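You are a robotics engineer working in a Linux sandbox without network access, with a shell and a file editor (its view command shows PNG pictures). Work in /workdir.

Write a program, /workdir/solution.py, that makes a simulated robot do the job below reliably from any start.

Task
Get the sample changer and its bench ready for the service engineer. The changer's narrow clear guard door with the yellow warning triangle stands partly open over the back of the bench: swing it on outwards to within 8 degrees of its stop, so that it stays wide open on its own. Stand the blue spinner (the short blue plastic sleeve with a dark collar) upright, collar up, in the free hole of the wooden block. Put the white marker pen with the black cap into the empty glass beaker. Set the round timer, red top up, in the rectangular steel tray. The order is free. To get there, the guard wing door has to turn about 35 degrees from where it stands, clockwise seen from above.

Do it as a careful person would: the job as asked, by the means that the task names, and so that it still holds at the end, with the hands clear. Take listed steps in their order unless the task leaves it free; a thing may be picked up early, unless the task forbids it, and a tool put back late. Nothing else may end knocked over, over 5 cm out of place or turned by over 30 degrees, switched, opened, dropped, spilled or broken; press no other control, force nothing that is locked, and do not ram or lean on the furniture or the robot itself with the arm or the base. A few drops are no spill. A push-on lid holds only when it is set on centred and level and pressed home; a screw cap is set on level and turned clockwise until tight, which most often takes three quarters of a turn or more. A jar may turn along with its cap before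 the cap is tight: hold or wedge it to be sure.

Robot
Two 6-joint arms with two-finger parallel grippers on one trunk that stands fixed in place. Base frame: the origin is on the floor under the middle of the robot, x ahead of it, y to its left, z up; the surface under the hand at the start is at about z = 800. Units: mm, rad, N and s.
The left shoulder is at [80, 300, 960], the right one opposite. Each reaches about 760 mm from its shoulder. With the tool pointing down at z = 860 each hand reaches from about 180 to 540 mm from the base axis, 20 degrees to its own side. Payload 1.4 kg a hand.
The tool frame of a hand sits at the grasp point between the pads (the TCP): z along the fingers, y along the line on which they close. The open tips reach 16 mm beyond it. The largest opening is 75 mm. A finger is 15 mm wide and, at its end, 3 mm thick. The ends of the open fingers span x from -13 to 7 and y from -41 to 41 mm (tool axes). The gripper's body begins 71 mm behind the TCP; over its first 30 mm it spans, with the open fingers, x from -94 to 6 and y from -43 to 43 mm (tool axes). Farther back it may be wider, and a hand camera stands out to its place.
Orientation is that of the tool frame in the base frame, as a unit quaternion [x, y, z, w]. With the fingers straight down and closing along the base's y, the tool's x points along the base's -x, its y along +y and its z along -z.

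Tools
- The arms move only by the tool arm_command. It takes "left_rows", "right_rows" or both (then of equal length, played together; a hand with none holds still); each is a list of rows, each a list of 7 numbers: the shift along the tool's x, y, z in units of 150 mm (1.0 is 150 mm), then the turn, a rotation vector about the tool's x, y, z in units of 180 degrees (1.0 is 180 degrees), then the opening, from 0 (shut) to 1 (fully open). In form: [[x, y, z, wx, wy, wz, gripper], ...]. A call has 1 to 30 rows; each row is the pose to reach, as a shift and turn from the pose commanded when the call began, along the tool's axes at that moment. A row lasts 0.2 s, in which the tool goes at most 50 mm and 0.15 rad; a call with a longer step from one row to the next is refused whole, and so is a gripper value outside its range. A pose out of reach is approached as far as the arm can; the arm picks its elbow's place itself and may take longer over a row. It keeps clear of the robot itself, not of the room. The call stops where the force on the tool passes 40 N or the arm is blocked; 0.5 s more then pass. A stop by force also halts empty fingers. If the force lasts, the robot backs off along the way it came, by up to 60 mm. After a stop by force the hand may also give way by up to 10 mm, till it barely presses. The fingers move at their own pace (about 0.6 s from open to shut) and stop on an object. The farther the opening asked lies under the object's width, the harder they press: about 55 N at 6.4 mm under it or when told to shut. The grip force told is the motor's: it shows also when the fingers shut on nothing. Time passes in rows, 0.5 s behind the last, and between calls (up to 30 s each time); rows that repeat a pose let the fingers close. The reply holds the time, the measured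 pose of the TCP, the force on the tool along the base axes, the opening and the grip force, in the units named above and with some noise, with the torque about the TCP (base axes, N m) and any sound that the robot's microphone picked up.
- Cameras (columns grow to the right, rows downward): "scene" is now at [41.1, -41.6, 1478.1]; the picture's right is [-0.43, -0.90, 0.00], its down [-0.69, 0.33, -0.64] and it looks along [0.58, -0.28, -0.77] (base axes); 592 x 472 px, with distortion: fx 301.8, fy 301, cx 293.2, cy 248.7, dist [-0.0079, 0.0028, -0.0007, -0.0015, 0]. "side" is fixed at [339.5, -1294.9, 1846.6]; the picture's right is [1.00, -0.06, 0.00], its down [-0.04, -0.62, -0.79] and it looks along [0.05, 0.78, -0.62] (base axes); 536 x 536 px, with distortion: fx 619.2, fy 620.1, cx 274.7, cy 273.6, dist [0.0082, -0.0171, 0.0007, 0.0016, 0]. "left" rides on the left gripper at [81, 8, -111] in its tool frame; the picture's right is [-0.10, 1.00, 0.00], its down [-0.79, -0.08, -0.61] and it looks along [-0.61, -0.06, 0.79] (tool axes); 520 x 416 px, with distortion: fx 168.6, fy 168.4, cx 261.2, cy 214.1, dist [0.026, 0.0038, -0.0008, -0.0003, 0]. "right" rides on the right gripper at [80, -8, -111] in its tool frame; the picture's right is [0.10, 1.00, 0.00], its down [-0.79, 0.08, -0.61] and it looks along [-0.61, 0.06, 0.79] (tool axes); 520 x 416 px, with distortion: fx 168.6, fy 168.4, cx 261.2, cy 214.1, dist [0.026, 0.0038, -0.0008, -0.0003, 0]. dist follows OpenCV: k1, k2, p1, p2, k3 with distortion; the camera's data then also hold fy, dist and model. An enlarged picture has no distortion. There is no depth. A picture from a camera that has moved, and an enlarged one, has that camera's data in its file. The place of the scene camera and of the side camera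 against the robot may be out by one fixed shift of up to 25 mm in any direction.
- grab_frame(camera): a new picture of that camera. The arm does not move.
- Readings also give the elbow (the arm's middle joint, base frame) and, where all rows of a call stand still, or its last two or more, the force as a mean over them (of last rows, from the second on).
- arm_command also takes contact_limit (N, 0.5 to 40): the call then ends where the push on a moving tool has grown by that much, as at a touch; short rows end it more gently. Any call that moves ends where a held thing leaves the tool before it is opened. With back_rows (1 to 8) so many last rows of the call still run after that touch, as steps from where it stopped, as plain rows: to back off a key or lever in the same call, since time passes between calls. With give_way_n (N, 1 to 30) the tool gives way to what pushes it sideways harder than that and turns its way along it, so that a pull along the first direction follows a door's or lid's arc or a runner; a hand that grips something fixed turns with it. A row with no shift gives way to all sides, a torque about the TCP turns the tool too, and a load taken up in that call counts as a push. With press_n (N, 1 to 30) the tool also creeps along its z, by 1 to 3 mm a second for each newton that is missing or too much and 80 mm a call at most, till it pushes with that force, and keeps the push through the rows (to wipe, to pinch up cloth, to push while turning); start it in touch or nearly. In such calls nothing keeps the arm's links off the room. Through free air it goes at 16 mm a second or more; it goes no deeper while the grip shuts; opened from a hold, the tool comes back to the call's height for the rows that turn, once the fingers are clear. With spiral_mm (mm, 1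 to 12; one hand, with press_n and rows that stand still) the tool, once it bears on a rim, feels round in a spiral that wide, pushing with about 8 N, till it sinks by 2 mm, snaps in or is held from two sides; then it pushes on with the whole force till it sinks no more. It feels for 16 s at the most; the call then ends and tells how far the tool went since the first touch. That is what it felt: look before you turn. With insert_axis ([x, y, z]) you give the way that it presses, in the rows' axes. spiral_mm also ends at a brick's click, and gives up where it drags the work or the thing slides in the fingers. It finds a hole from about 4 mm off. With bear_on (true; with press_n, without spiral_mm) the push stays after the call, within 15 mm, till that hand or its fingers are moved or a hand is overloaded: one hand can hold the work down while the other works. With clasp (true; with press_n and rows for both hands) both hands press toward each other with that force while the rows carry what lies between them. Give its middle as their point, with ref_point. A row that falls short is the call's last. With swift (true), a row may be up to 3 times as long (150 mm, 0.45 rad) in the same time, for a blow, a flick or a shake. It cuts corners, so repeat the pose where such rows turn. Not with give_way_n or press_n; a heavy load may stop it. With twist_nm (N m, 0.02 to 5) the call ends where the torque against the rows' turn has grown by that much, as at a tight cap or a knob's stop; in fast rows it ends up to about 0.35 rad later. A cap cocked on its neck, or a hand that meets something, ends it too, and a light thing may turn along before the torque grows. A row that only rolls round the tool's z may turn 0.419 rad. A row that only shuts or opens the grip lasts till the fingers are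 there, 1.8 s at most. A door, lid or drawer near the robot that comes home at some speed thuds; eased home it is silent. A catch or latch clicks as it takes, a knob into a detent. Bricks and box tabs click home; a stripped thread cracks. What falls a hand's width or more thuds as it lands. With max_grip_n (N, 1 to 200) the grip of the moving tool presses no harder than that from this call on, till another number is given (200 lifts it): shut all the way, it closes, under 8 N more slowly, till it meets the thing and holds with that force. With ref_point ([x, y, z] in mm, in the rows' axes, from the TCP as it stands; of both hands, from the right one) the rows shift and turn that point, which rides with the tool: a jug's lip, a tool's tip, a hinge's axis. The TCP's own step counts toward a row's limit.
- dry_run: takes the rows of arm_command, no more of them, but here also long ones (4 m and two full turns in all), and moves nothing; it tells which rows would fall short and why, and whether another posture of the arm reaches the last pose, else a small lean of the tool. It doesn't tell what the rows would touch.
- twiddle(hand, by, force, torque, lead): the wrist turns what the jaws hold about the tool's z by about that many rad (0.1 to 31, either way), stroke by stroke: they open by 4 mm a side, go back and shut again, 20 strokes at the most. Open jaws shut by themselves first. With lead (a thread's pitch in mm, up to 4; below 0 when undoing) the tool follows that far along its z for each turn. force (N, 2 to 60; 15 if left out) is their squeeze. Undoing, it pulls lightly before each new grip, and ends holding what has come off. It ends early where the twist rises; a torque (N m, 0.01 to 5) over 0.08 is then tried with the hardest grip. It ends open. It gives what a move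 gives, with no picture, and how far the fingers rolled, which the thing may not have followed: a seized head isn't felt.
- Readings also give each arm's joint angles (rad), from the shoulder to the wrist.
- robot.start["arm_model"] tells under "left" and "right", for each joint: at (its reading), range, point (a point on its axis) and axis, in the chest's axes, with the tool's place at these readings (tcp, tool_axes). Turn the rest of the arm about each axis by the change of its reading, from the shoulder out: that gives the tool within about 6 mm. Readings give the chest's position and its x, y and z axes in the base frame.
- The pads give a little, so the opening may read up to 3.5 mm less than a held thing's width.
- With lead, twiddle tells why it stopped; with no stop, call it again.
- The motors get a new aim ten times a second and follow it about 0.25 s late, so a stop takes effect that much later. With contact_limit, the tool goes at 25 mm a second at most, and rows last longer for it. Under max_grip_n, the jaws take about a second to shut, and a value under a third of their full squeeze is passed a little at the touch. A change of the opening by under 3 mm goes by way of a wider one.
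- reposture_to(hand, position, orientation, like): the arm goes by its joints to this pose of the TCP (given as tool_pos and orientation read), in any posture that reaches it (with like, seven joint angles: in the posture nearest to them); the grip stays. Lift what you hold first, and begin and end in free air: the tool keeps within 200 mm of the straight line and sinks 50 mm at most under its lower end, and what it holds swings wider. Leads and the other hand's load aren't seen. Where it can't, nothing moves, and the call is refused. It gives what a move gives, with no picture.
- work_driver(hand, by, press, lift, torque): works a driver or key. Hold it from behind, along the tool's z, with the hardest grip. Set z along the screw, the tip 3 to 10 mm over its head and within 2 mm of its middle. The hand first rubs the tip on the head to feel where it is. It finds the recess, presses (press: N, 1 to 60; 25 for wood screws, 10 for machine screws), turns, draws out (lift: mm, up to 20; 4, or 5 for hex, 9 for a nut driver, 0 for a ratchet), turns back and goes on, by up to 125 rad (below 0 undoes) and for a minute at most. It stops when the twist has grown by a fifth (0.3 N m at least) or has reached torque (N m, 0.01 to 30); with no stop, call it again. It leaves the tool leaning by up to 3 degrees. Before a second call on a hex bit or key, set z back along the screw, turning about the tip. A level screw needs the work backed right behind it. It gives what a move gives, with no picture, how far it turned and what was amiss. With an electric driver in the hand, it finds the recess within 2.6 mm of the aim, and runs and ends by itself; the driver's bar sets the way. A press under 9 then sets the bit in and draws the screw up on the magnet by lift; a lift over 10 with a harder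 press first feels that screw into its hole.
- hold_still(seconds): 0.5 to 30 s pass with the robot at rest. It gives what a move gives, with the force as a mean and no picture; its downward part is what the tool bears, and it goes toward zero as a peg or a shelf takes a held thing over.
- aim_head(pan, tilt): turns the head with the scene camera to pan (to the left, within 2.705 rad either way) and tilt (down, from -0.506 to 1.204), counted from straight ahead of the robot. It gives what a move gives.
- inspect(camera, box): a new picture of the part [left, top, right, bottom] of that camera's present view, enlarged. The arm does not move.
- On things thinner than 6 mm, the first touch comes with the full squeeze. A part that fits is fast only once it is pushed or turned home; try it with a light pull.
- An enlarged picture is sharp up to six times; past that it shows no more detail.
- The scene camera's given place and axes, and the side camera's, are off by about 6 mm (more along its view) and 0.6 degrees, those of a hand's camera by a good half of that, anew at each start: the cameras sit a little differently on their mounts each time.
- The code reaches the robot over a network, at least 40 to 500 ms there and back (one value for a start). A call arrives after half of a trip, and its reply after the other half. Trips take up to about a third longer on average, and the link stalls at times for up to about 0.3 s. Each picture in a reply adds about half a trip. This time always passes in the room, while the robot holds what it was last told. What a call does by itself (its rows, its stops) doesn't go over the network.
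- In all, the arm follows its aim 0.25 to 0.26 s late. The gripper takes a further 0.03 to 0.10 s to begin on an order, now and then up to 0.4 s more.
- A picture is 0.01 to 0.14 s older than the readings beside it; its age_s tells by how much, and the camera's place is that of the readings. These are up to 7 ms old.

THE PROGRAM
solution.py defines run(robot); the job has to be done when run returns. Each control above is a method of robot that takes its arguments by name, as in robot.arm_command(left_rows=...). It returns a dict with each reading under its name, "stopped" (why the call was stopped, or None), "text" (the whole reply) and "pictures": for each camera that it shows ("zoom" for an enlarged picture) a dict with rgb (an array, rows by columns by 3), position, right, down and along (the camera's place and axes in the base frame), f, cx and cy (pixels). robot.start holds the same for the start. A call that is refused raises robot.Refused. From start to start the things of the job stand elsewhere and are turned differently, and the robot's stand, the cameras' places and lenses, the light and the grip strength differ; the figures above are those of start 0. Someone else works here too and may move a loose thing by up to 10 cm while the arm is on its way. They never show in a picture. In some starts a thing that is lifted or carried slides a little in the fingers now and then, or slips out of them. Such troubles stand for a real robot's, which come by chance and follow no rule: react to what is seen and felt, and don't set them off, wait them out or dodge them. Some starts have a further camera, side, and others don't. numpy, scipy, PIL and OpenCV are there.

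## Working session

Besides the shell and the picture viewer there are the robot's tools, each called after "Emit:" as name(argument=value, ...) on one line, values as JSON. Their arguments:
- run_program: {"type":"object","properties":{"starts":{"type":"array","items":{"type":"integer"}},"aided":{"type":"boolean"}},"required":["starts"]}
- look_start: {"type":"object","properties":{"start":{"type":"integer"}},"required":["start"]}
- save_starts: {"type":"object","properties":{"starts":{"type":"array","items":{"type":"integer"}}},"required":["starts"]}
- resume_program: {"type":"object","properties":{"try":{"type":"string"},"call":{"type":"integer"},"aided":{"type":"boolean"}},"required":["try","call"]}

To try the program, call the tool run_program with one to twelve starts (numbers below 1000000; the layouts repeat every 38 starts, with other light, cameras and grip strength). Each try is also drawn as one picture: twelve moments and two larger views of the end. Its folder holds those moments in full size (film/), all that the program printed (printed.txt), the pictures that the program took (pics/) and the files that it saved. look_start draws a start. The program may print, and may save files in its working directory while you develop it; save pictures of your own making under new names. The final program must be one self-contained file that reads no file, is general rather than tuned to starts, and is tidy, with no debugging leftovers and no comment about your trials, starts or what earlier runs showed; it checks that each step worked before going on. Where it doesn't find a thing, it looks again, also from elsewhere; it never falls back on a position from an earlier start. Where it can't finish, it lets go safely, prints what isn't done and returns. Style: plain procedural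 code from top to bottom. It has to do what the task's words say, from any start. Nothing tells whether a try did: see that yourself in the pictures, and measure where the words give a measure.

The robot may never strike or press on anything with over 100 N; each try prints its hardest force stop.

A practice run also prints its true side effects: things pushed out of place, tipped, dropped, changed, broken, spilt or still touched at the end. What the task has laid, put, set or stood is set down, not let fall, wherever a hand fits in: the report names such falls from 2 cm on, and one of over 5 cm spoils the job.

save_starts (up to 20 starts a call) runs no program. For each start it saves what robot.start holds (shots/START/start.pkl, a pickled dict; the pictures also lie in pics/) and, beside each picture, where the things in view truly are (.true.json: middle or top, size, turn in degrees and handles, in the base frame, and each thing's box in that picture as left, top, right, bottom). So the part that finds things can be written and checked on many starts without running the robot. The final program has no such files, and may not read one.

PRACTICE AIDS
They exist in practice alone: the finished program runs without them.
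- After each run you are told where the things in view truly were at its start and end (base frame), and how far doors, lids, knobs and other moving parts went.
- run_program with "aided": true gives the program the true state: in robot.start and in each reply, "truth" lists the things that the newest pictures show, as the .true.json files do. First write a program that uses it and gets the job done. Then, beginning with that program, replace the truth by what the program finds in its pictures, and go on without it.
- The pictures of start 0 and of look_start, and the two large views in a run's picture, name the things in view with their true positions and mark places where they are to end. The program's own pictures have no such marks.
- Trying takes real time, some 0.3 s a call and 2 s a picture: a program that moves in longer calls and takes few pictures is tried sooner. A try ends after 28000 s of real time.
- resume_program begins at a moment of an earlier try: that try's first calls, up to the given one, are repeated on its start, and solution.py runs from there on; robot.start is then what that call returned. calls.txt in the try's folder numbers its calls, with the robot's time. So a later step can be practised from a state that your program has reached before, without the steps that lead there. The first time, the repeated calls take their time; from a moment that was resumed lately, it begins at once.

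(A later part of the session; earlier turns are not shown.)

```bash
cd /workdir; ls; wc -l src/*.py; cat src/e_steps.py
```

```text
L
S
beak.pkl
build.py
core.py
debug.py
e1.py
e10.py
e11.py
e12.py
e13.py
e14.py
e15.py
e16.py
e17.py
e18.py
e19.py
e2.py
e20.py
e21.py
e22.py
e23.py
e3.py
e4.py
e5.py
e6.py
e7.py
e8.py
e9.py
ed.py
final_v24.py
hooks.py
hooks_drop.py
kin.py
layouts.pkl
lib.py
mont.py
pics
plans_after.txt
plans_before.txt
runs
shots
show.py
solution.py
src
src_v20
src_v21
src_v22
src_v23
src_v24
start0
t1.py
t10.py
t11.py
t12.py
t13.py
t14.py
t15.py
t16.py
t17.py
t18.py
t19.py
t2.py
t20.py
t21.py
t22.py
t23.py
t24.py
t25.py
t26.py
t27.py
t28.py
t29.py
t3.py
t30.py
t31.py
t32.py
t33.py
t34.py
t35.py
t36.py
t37.py
t38.py
t39.py
t4.py
t40.py
t41.py
t42.py
t43.py
t44.py
t45.py
t46.py
t47.py
t48.py
t49.py
t5.py
t50.py
t51.py
t52.py
t53.py
t54.py
t6.py
t7.py
t8.py
t9.py
tab.py
tab2.py
v
vis0.py
   86 src/a_geometry.py
  433 src/b_vision.py
  158 src/c_arms.py
  215 src/d_plan.py
  619 src/e_steps.py
 1511 total
# ---------------------------------------------------------------- looking

FINDERS = {"block": find_block, "timer": find_timer, "tipped timer": find_tipped_timer, "tray": find_tray,
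           "spinner": find_spinner, "pen": find_pen, "beaker": find_beaker}
MIDDLE = {"block": 28, "timer": 40, "tipped timer": 40, "tray": 12, "spinner": 37, "pen": 67, "beaker": 70}
VIEW_RADIUS = {"block": 190, "timer": 120, "tipped timer": 120, "tray": 200, "spinner": 110, "pen": 135, "beaker": 135}
SHAPES = {"timer": TIMER, "tipped timer": TIMER, "spinner": SPINNER, "pen": PEN}
HEAD_AIM = (-0.15, 0.92)
SLIDE = 14.0


def middle_of(name, thing):
    return point(thing, [0, 0, MIDDLE[name]])


def corrected(pic, camera):
    """A picture with what has been learnt about its camera's true place."""
    shift = state["shift"][camera] if camera == "scene" else pose(camera)[1] @ state["shift"][camera]
    log_pic(pic, camera, shift)  #D
    return dict(pic, position=np.array(pic["position"], float) + shift, camera=camera)


def grab(camera):
    return corrected(state["robot"].grab_frame(camera=camera)["pictures"][camera], camera)


def zoom(camera, place, radius):
    """An enlarged picture of what lies within a radius of a place."""
    view = state["view"][camera]
    if camera != "scene":
        p, R = pose(camera)
        place = R.T @ (place - p)
    place = place - state["shift"][camera]
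    size = np.array(view["rgb"].shape[1::-1], float)
    depth = max((place - view["position"]) @ view["along"], 30)
    half = size * np.clip(radius * view["f"] / depth / size[0], 1 / 12, 0.49)
    centre = np.clip(project(view, place), half + 1, size - half - 1)
    box = [float(v) for v in (*(centre - half), *(centre + half))]
    return corrected(state["robot"].inspect(camera=camera, box=box)["pictures"]["zoom"], camera)


def calibrate_hand_camera(hand):
    """The open fingers in the picture show how the camera sits on its mount."""
    view = state["view"][hand] = reframed(state["now"]["pictures"][hand], *pose(hand))
    fingers = fit([view], FINGERS, {"p": np.zeros(3), "R": np.eye(3)}, 5, 0, reach=7)
    state["shift"][hand] = -fingers["p"] * (fingers["score"] > 0.3 and state["now"][hand + "_opening"] > OPEN - 2)
    log("mount", hand, fingers["p"], fingers["score"])  #D


def aim_head(pan, tilt):
    state["now"] = state["robot"].aim_head(pan=pan, tilt=tilt)
    state["view"]["scene"] = state["robot"].grab_frame(camera="scene")["pictures"]["scene"]
    return corrected(state["view"]["scene"], "scene")


def recentre(shift):
    """Move the head camera's assumed place, and with it all that it has seen."""
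    state["shift"]["scene"] = state["shift"]["scene"] + shift
    for name, thing in things.items():
        things[name] = dict(thing, p=thing["p"] + shift)


def agree(hand, shift):
    """Note what it takes to make the head camera agree with an arm, whose readings have errors of their own."""
    recentre(shift)
    state["agreed"][hand] = state["shift"]["scene"]


def look_near(name, place, half=70):
    pic = zoom("scene", place, VIEW_RADIUS[name] + half - 70)
    thing = FINDERS[name](pic, place, half + MIDDLE[name] + 60 * (name == "block"))
    if thing and name == "block":
        thing["drop"] = thing["p"][2] - BENCH
        thing["p"] = on_bench(thing["p"])
        if thing["R"][:, 0] @ things.get("row", thing)["R"][:, 0] < 0:
            thing["R"] = thing["R"] @ rot("Z", np.pi)
    return thing


def find_row():
    """The block marks the back of the work space, and standing on the bench it shows the camera's true height."""
    for pan, tilt in (HEAD_AIM, (0.15, 0.85), (-0.45, 0.85)):
        rough = find_block(aim_head(pan, tilt), [520, 0], [250, 500])
        block = rough and look_near("block", middle_of("block", rough))
        if block:
            state["shift"]["scene"] = -block["drop"] * UP
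            things["block"] = things["row"] = block
            log("row", block)  #D
            return True
    return False


def search(names):
    """Look over the whole work space in enlarged tiles, then closely at what seems to be each thing."""
    tiles = [on_bench(things["row"]["p"] + [-180, y, 0]) for y in (190, -130, -450)]
    tiles = [(zoom("scene", centre, 300), centre) for centre in tiles]
    for name in names:
        rough = [FINDERS[name](pic, centre, [300 if name == "block" else 190, 220]) for pic, centre in tiles]
        for guess in sorted(filter(None, rough), key=lambda thing: -thing["score"]):
            thing = look_near(name, middle_of(name, guess), 40)
            if thing:
                things[name] = thing
                break


def survey(*names):
    """Find things with the head camera: where they last were, else anywhere, else with the head turned aside."""
    for name in names:
        thing = name in things and look_near(name, middle_of(name, things.pop(name)))
        if thing:
            things[name] = thing
    for aside in (0.0, 0.35, -0.35):
        missing = [name for name in names if name not in things]
        if missing:
            if aside:
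                aim_head(HEAD_AIM[0] + aside, HEAD_AIM[1] + 0.1)
            search(missing)
            if aside:
                aim_head(*HEAD_AIM)
    log_things(names)  #D


def in_hand(name, hand, pic):
    """Measure how the held thing lies between the fingers. Tells whether that is about as it was thought to lie.

    That it slid or turned there needs clear proof.
    """
    held, view = state["held"][hand], reframed(pic, *pose(hand))
    grip_point, found = [0, 0, state["gripped at"]], []
    pinch = point(held, grip_point)
    turns = [(sign * turn, 0) for turn in np.arange(0.15, 1.3 if name in RODS else 0.4, 0.15) for sign in (-1, 1)]
    for turn, slid in [(0, 0), (0, 10), (0, 20), (0, 30), *turns]:
        R = rot("Y", turn)
        guess = {"p": pinch + R @ (held["p"] - pinch) - slid * held["R"][:, 2], "R": R @ held["R"]}
        thing = fit([view], SHAPES[name], guess, (8, 1.5, 8), (0.03, 0.05, 0.03))
        near = norm(point(thing, grip_point) - pinch) < 16 + 1.5 * slid
        found.append(dict(thing, score=near * thing["score"] - 0.1 * bool(turn or slid)))
        if found[0]["score"] > 0.85:
            break
    thing = best_of(found, 0.36)
    state["held"][hand] = thing or held
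    log("in hand", name, pinch, np.degrees(np.arcsin(held["R"][0, 2])), "->", point(state["held"][hand], grip_point), np.degrees(np.arcsin(state["held"][hand]["R"][:2, 2])), [found[0]["score"], max(r["score"] for r in found)])  #D
    return bool(thing) and norm(point(thing, grip_point) - pinch) < SLIDE and thing["R"][:, 2] @ held["R"][:, 2] > 0.99


# ---------------------------------------------------------------- moving things


def draw_in(hand):
    """Leave the start pose: up first, as the fingers may stand in or beside something."""
    p, R = pose(hand)
    for out in (0, 25, 50, 75):
        via = p + out * heading(azimuth(p - shoulder(hand)))
        way = [line((p, R), (via, R))] * (out > 0) + [line((via, R), (via + 105 * UP, R))]
        if in_reach(hand, sum(way, [])):
            for part in way:
                follow(hand, part)
            break
    q = joints(hand, *pose(hand))[0]
    follow(hand, swing(hand, q, [q[0], *DRAWN_IN]))
    follow(hand, swing(hand, [q[0], *DRAWN_IN], parked(hand)))


def park(hand):
    if norm(joints(hand, *pose(hand))[0] - parked(hand)) > 0.3:
        travel(hand, *chain(hand, parked(hand)))


def lower(hand, direction, most):
    """Feel the way along a direction until the held thing bears on something. Tells how far it went."""
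    start, R = pose(hand)
    state["now"] = state["robot"].arm_command(**rows(hand, [(start, R)] * int(most / 3.2 + 4)), press_n=3,
                                              insert_axis=[float(v) for v in R.T @ direction])
    log_move(hand, [(start + most * direction, R)], "press", True)  #D
    if not holding(hand):
        raise Trouble("it slipped from the fingers")
    return float((pose(hand)[0] - start) @ direction)


def find_from_above(name, hand):
    """Find a thing with the hand camera. Where not all of it shows, its shape is tried round its expected place."""
    thing, place = things[name], middle_of(name, things[name])
    pic = zoom(hand, place, 130)
    guesses = [dict(thing, p=thing["p"] + [x, y, z]) for x in (-16, 0, 16) for y in (-16, 0, 16) for z in (-12, 0, 12)]
    return (FINDERS[name](pic, place, 60 + MIDDLE[name])
            or best_of([fit([pic], SHAPES[name], guess, *looseness(pic)) for guess in guesses], 0.58))


def no_higher(thing, local, pic, height):
    """A thing moved along the line of sight till a point of it is low enough. The pen's clip makes it seem nearer."""
    place = point(thing, local)
    sight = place - pic["position"]
    return dict(thing, p=thing["p"] + sight * min(height - place[2], 0) / sight[2])


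def line_up(name, hand, grasp, seen):
    """Look at a thing from close by, twice at least, until the hand stands right over it. Gives its pose."""
    for look in range(4):
        p, R = grasp_pose(name, seen, grasp)
        above = p + (LOOK_FROM[name] - 8 * bool(look)) * UP
        if min(joints(hand, at, R)[1] for at in (p, above)) < 0:
            raise Trouble("it is out of reach")
        settle(hand, above, R, 2.5)
        pic = zoom(hand, middle_of(name, seen), 100 if name == "pen" else 60)
        seen = fit([pic], SHAPES[name], seen, 8, (0.03, 0.03, 0.1))
        log("near", name, seen, grasp_pose(name, seen, grasp)[0] - p)  #D
        if seen["score"] < 0.28:
            raise Trouble("it is not where it was seen")
        if name == "pen":
            seen = no_higher(seen, [0, 0, GRIPS[name][grasp[3]][0]], pic, BENCH + 16)
        if look and norm((grasp_pose(name, seen, grasp)[0] - pose(hand)[0])[:2]) < 4.5:
            return seen
    raise Trouble("the hand did not line up")


def pick(name, hand, grasp):
    """Come over a thing, line up on it by the hand camera, grip it and lift it.

    If it is far from where it was seen, the head camera first tells whether it was moved or the cameras disagree.
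    """
    set_grip(hand, OPEN)
    travel(hand, *hover(hand, *grasp_pose(name, things[name], grasp)))
    seen = find_from_above(name, hand)
    if not seen:
        raise Trouble("it is not where it was seen")
    grip_point = [0, 0, GRIPS[name][grasp[3]][0]]
    shift = (point(seen, grip_point) - point(things[name], grip_point)) * [1, 1, 0]
    log("far", name, seen, "shift", shift)  #D
    if norm(shift) > (28 if hand in state["agreed"] else 16):
        park(hand)
        survey(name)
        shift = (point(seen, grip_point) - point(things.get(name, seen), grip_point)) * [1, 1, 0]
        agree(hand, shift * (norm(shift) < 50))
        return False
    agree(hand, shift)
    state["grip"][hand] = GRIP_OPENING[name]
    seen = line_up(name, hand, grasp, seen)
    p, R = grasp_pose(name, seen, grasp)
    settle(hand, p, R, 2.5 if "timer" in name else 2.0, 10.0)
    log_grasp(name, hand)  #D
    held = relative(seen, *pose(hand))
    set_grip(hand, 0.0)
    if not WIDTHS[name][0] < state["now"][hand + "_opening"] < WIDTHS[name][1]:
        raise Trouble("the grip missed")
    pinch = point(held, grip_point)
    R = turn_between(held["R"][:, 2], unit(held["R"][:, 2] * [1, 0, 1]))
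    state["held"][hand] = {"p": pinch * [1, 0, 1] + R @ (held["p"] - pinch), "R": R @ held["R"]}
    state.update({"in hand": name, "gripped at": grip_point[2], "taken from": pose(hand)})
    state["lifted"].add(name.split()[-1])
    things.pop(name)
    nudge(hand, 40 * UP)
    in_hand(name, hand, grab(hand))
    if norm(point(state["held"][hand], grip_point) - pinch) > SLIDE:
        set_down(name, hand)
        raise Trouble("it slid in the fingers")
    return True


def let_go(name, hand, away):
    """Open just enough and draw back by the given steps."""
    things[name] = absolute(state["held"].pop(hand), *pose(hand))
    state["lifted"].discard(name.split()[-1])
    set_grip(hand, LOOSE_OPENING[name])
    for step in away:
        nudge(hand, step)


def sag(name, hand, R):
    """How far a rod that hangs askew has its grip from where that will be once it lies flat, its foot staying put."""
    axis = R @ state["held"][hand]["R"][:, 2]
    return state["gripped at"] * (axis - unit(axis * [1, 1, 0])) * (name in RODS and axis[2] > 0.25)


def set_down(name, hand):
    """Lower the held thing until it bears. A rod that then stands on its foot is eased flat with a light grip."""
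    for _ in range(4):
        if lower(hand, -UP, 80) < 50:
            break
    p, R = pose(hand)
    if sag(name, hand, R).any():
        rod, length = absolute(state["held"][hand], p, R), state["gripped at"]
        axis, flat = rod["R"][:, 2], unit(unit(rod["R"][:, 2] * [1, 1, 0]) + 0.12 * UP)
        arc = [p + length * (unit(axis + share * (flat - axis)) - axis) for share in np.linspace(0, 1, 12)]
        follow(hand, [(at, R) for at in arc], max_grip_n=6, contact_limit=15)
        state["held"][hand] = relative(dict(rod, R=turn_between(axis, flat) @ rod["R"]), *pose(hand))
    let_go(name, hand, [50 * UP])


def lay_down(name, hand, p, R):
    """Set the held thing down so that the tool ends at about this pose, leaning less if the wrist needs that."""
    above = [(p + sag(name, hand, axes) + 40 * UP, axes) for axes in (R @ rot("Y", -back) for back in (0.0, 0.2, 0.4))]
    above = max(above, key=lambda at: min(joints(hand, *at)[1], 0.05))
    travel(hand, *above)
    settle(hand, *above, 4)
    set_down(name, hand)


def go_over(name, hand, above, behind):
    """Carry the held thing to above its place, and behind it if there is room, for the hand camera to see both.

    Gives the azimuth of the camera's side.
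    """
    blind = [toward for home, toward in state["blind"] if home == HOMES[name]]
    options = [(score * 0.5 ** sum(abs(wrap(toward - other)) < 0.3 for other in blind), toward)
               for score, toward in placings(name, hand, state["held"][hand])]
    for score, toward in sorted(options, reverse=True)[:6]:
        p, R = final_pose(name, state["held"][hand], toward)
        for back in (behind, behind / 2, 0):
            at = p + above * UP + back * heading(toward)
            room = clearance(placed(moving_spheres(hand), at, R), obstacles())
            log("placing", score, np.degrees(wrap(toward - np.pi)), back, room)  #D
            if score > 0 and room > 10 and joints(hand, at, R)[1] > 0.05 and in_reach(hand, [(at, R)]):
                travel(hand, at, R)
                return toward
    raise Trouble("there is no room at its place")


def confirm(home, seen, toward):
    """Whether the hand camera found a thing's place where it was expected. If it has been moved, note where to.

    A place that does not show is looked at once more from another side.
    """
    log("confirm", home, seen and (seen["p"] - things[home]["p"], seen["R"][:, 2] * 57.3, seen["score"]))  #D
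    if not seen:
        state["blind"].append((home, toward))
        if sum(home == other for other, _ in state["blind"]) % 2 == 0:
            raise Trouble(f"the {home} is not where it was seen")
        return False
    moved = norm((middle_of(home, seen) - things[home]["p"])[:2]) > 28
    if moved:
        things[home] = {"p": on_bench(middle_of(home, seen)), "R": rot("Z", azimuth(seen["R"][:, 0]))}
    return not moved


def place_timer(hand):
    toward = go_over("timer", hand, 60, 0)
    pic = grab(hand)
    in_hand("timer", hand, pic)
    tray = find_tray(pic, things["tray"]["p"], 120)
    if not confirm("tray", tray, toward):
        return False
    settle(hand, *stand(state["held"][hand], tray["p"] + 45 * UP, UP, pose(hand)[1]), 3)
    lower(hand, -UP, 80)
    in_hand("timer", hand, grab(hand))
    foot = absolute(state["held"][hand], *pose(hand))["p"]
    log("foot", foot)  #D
    if foot[2] > BENCH + TRAY_HEIGHT - 4:
        nudge(hand, 30 * UP)
        return False
    let_go("timer", hand, [70 * UP])
    return True


def right_timer(hand):
    """Stand a timer that lay on its side in the tray. It is let go on the edge of its base, all but upright."""
    go_over("tipped timer", hand, 50, 0)
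    lower(hand, -UP, 80)
    let_go("tipped timer", hand, [70 * unit(UP - pose(hand)[1][:, 2])])
    return True


def steer_down(hand, hole, aside):
    """Bring the sleeve's tip down to the hole, both seen in one picture. Gives the tip's height, or None if it is off.

    The tool sinks at every step, since the joints lose motion when they reverse.
    """
    for height in (30, 21, 14, 9, 5, 2, None):
        tip = absolute(state["held"][hand], *pose(hand))["p"]
        pic = zoom(hand, (hole["p"] + tip) / 2 + 25 * UP, 75)
        if not in_hand("spinner", hand, pic):
            return None
        rod = absolute(state["held"][hand], *pose(hand))
        seen = fit([pic], [("dark", lathe((HOLE_RADIUS, 0)))], hole, 5, 0, reach=5)
        if seen["score"] > 0.5:
            hole = seen
        gap = relative(rod, hole["p"] + aside, hole["R"])["p"]
        log("hole", hole["p"], seen["score"], "gap", gap, relative(rod, hole["p"], hole["R"])["R"][:2, 2] * 57.3)  #D
        log_insert(hand)  #D
        if seen["score"] < 0.3:
            return None
        if gap[2] < 8 and norm(gap[:2]) < (0.9 if height else 2.0):
            return gap[2]
        if height:
            axis = hole["R"][:, 2] if height > 12 and norm(rod["R"][:, 2] - hole["R"][:, 2]) > 0.025 else rod["R"][:, 2]
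            foot = point(hole, [0, 0, min(height, gap[2])]) + aside
            glide(hand, *stand(state["held"][hand], foot, axis, pose(hand)[1]), 4.0)
    return None


def place_spinner(hand):
    """The camera judges distance least well, so after a miss the aim shifts along its line of sight."""
    toward = go_over("spinner", hand, HOLE_DEPTH + 55, 45)
    wide = grab(hand)
    block = find_block_by_hole(wide, things["block"])
    if not in_hand("spinner", hand, wide) or not confirm("block", block, toward):
        return False
    hole, axis = {"p": point(block, HOLE_AT), "R": block["R"]}, block["R"][:, 2]
    settle(hand, *stand(state["held"][hand], point(hole, [0, 0, 42]), axis, pose(hand)[1]), 1.5)
    height = steer_down(hand, hole, -(0.7, 3.7, -2.3, 6.5)[state["misses"] % 4] * heading(toward))
    depth = -15.0 if height is None else lower(hand, -axis, HOLE_DEPTH + 25) - height
    if 10 < depth < HOLE_DEPTH - 5:
        depth += lower(hand, -axis, HOLE_DEPTH)
    log("depth", depth)  #D
    if depth < HOLE_DEPTH - 16:
        state["misses"] += height is not None
        nudge(hand, (depth + 40) * axis, 8.0)
        return False
    let_go("spinner", hand, [30 * unit(UP - pose(hand)[1][:, 2]), 30 * UP])
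    return True


def place_pen(hand):
    """Line the pen's foot up over the rim, both seen by the hand camera, then stand it on the bottom."""
    toward = go_over("pen", hand, 125, 70)
    place = things["beaker"]["p"] + BEAKER_HEIGHT * UP
    pic = zoom(hand, place + 30 * UP, 120)
    if not in_hand("pen", hand, pic):
        return False
    beaker = find_beaker(pic, place, 60) or find_beaker(grab(hand), place, 150)
    if not confirm("beaker", beaker, toward):
        return False
    axis = rot("ZY", toward, -LEAN)[:, 2]
    rim = point(beaker, [0, 0, BEAKER_HEIGHT]) - 9 * heading(toward)
    p, R = stand(state["held"][hand], rim, axis, pose(hand)[1])
    settle(hand, p + 22 * axis, R, 2.5)
    glide(hand, p - 62 * axis, R, 8.0, contact_limit=20)
    lower(hand, -axis, 45)
    depth = (p - pose(hand)[0]) @ axis
    log("depth", depth)  #D
    if depth < BEAKER_HEIGHT - 35:
        glide(hand, p + 25 * axis, R, 10.0)
        return False
    let_go("pen", hand, [40 * unit(UP - R[:, 2])])
    return True


PLACERS = {"timer": place_timer, "tipped timer": right_timer, "spinner": place_spinner, "pen": place_pen}


def move(name, hand, grasp, spot):
    """Take a thing to its place, or to the spot from where that is easier."""
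    things["spot"] = spot or things[name]
    recentre(drift(hand))
    if not pick(name, hand, grasp):
        return
    if spot:
        lay_down(name, hand, *grasp_pose(name, things["spot"], grasp))
    elif not any(PLACERS[name](hand) for _ in range(5)):
        raise Trouble("it did not go into its place")


def in_place(name):
    """Look with the head camera, the arms being out of the way, whether a thing is in its place."""
    home = HOMES[name]
    survey(home)
    if home not in things:
        return False
    if name == "timer":
        things.pop("tipped timer", None)
        survey(name)
        if name not in things:
            survey("tipped timer")
            return False
        timer = relative(things[name], things[home]["p"], things[home]["R"])
        return (np.abs(timer["p"][:2]) < TRAY_HALF - 30).all() and timer["R"][2, 2] > 0.97
    if name == "spinner":
        done = spinner_in_block(zoom("scene", point(things[home], HOLE_AT), 100), things[home])
    else:
        done = pen_in_beaker(zoom("scene", middle_of(home, things[home]), 135), things[home])
    if done:
        things["filled " + home] = things[home]
        things.pop(name, None)
    else:
        things.pop("filled " + home, None)
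        survey(name)
    return done


def back_off(name, hand):
    """After trouble, lay down what is still held, if possible where it was taken from, and rise clear."""
    for _ in range(3):
        if holding(hand) and not attempt(name, lay_down, name, hand, *state["taken from"]):
            attempt(name, rise, hand, 30)
    if holding(hand):
        attempt(name, set_down, name, hand)
    if state["grip"][hand] == 0:
        state["held"].pop(hand, None)
        attempt(name, set_grip, hand, GRIP_OPENING[name])
    attempt(name, rise, hand, 45)


def retire(hand):
    """Park an arm, if need be after rising out of a tight place."""
    for _ in range(3):
        if attempt(hand + " arm", park, hand):
            return
        attempt(hand + " arm", rise, hand, 50)


def still_to_do():
    """The things that are not in place. One that slipped is among them until it has been set down by hand."""
    return [name for name in ("timer", "spinner", "pen") if not in_place(name) or name in state["lifted"]]


def put_things_away():
    """Go on with whatever is easiest until all is in place. Gives the names of the things that are not.

    The pen comes last if it can, as it stands out of the beaker and into the hand's way.
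    """
    idle = 0
    for _ in range(20):
        left = still_to_do()
        options = [(score - 0.2 * state["setbacks"].count((name, hand, grasp)) - 1.5 * (name == "pen"),
                    name, hand, grasp, spot)
                   for name in (*left, "tipped timer") if name in things and HOMES[name] in things
                   for score, hand, grasp, spot in plans(name)]
        idle = 0 if options else idle + 1
        if not left or idle == 3:
            return left
        if options:
            log("plan", max(options, key=lambda option: option[0]))  #D
            _, name, hand, grasp, spot = max(options, key=lambda option: option[0])
            if not attempt(name, move, name, hand, grasp, spot):
                state["setbacks"].append((name, hand, grasp))
                back_off(name, hand)
            retire(hand)
    return still_to_do()


# ---------------------------------------------------------------- the door

DOOR_TURN = np.radians(35)


def door_pose(door, turned, toward, clear=0.0, back=0.0):
    """The tool level and rolled, the flat side of its shut fingers behind the door's free edge."""
    corner = door["p"] + rot("Z", -turned) @ door["R"] @ DOOR_CORNER
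    left = heading(toward + np.pi / 2)
    return corner + (22 - back) * heading(toward) - (7 + clear) * left, np.c_[left, UP, heading(toward)]


def push_door(hand, door, rest):
    """Reach in behind the door and lead it round its hinge until it meets its stop, then draw back."""
    def margin(toward):
        return min(joints(hand, *door_pose(door, turned, toward, clear))[1]
                   for turned, clear in ((0, 35), (0, 0), (rest, 0)))

    toward = max(np.radians(np.arange(24, 0, -3)), key=lambda toward: min(margin(toward), 0.09))
    log("door", np.degrees(toward), margin(toward))  #D
    set_grip(hand, 1.0)
    travel(hand, *door_pose(door, 0, toward, 35, 90))
    settle(hand, *door_pose(door, 0, toward, 35, 90), 4)
    try:
        glide(hand, *door_pose(door, 0, toward, 35), 10.0)
        glide(hand, *door_pose(door, 0, toward), 6.0)
        near_stop = max(rest - 0.15, 0)
        follow(hand, [door_pose(door, turned, toward) for turned in np.arange(0, near_stop, 0.025)])
        follow(hand, [door_pose(door, turned, toward) for turned in np.arange(near_stop, rest + 0.14, 0.015)],
               contact_limit=12)
    finally:
        p, R = pose(hand)
        glide(hand, p - 25 * R[:, 0], R, 8.0)
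        nudge(hand, -100 * R[:, 2])


def look_for_door():
    place = things["row"]["p"] + [220, -50, 150]
    for pan, tilt in ((0, 0), (0.15, -0.25), (-0.15, -0.25)):
        if pan:
            aim_head(azimuth(place) + pan, HEAD_AIM[1] + tilt)
        door = find_door(zoom("scene", place, 280), place, 200)
        if door:
            return door
    return None


def open_door(hand):
    """Push and look, until the door has turned far enough. After a push that missed it, reach in farther."""
    recentre(drift(hand))
    first = door = look_for_door()
    log("door", door)  #D
    turned = deeper = 0.0
    for _ in range(5 if door else 0):
        attempt("door", push_door, hand, dict(door, p=point(door, [-deeper, 0, 0])), DOOR_TURN - turned)
        retire(hand)
        door = door_about(zoom("scene", point(door, DOOR_SIGN), 240), np.zeros(3), first["p"], 3.0)
        before, turned = turned, wrap(azimuth(first["R"][:, 0]) - azimuth(door["R"][:, 0]))
        deeper += 10 * (abs(turned - before) < 0.03)
        log("door", door, np.degrees(turned))  #D
        if turned > DOOR_TURN - np.radians(4.5):
            return True
    return False


# ---------------------------------------------------------------- the job

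def run(robot):
    things.clear()
    state.clear()
    state.update({"robot": robot, "now": robot.start, "grip": dict.fromkeys(SIDE, OPEN), "view": {},
                  "shift": {"scene": np.zeros(3)}, "agreed": {}, "held": {}, "lifted": set(),
                  "misses": 0, "setbacks": [], "blind": []})
    log_start(robot)  #D
    for hand in SIDE:
        calibrate_hand_camera(hand)
    for hand in SIDE:
        if not attempt(hand + " arm", draw_in, hand):
            retire(hand)
    if not find_row():
        print("Not done: the bench's things were not found.")
        return
    survey("timer", "tray", "spinner", "pen", "beaker")
    put_things_away()
    door_open = open_door("right")
    aim_head(*HEAD_AIM)
    left = put_things_away()
    if not door_open:
        left.append("door")
    print("Not done: " + ", ".join(left) if left else "All done.")
```

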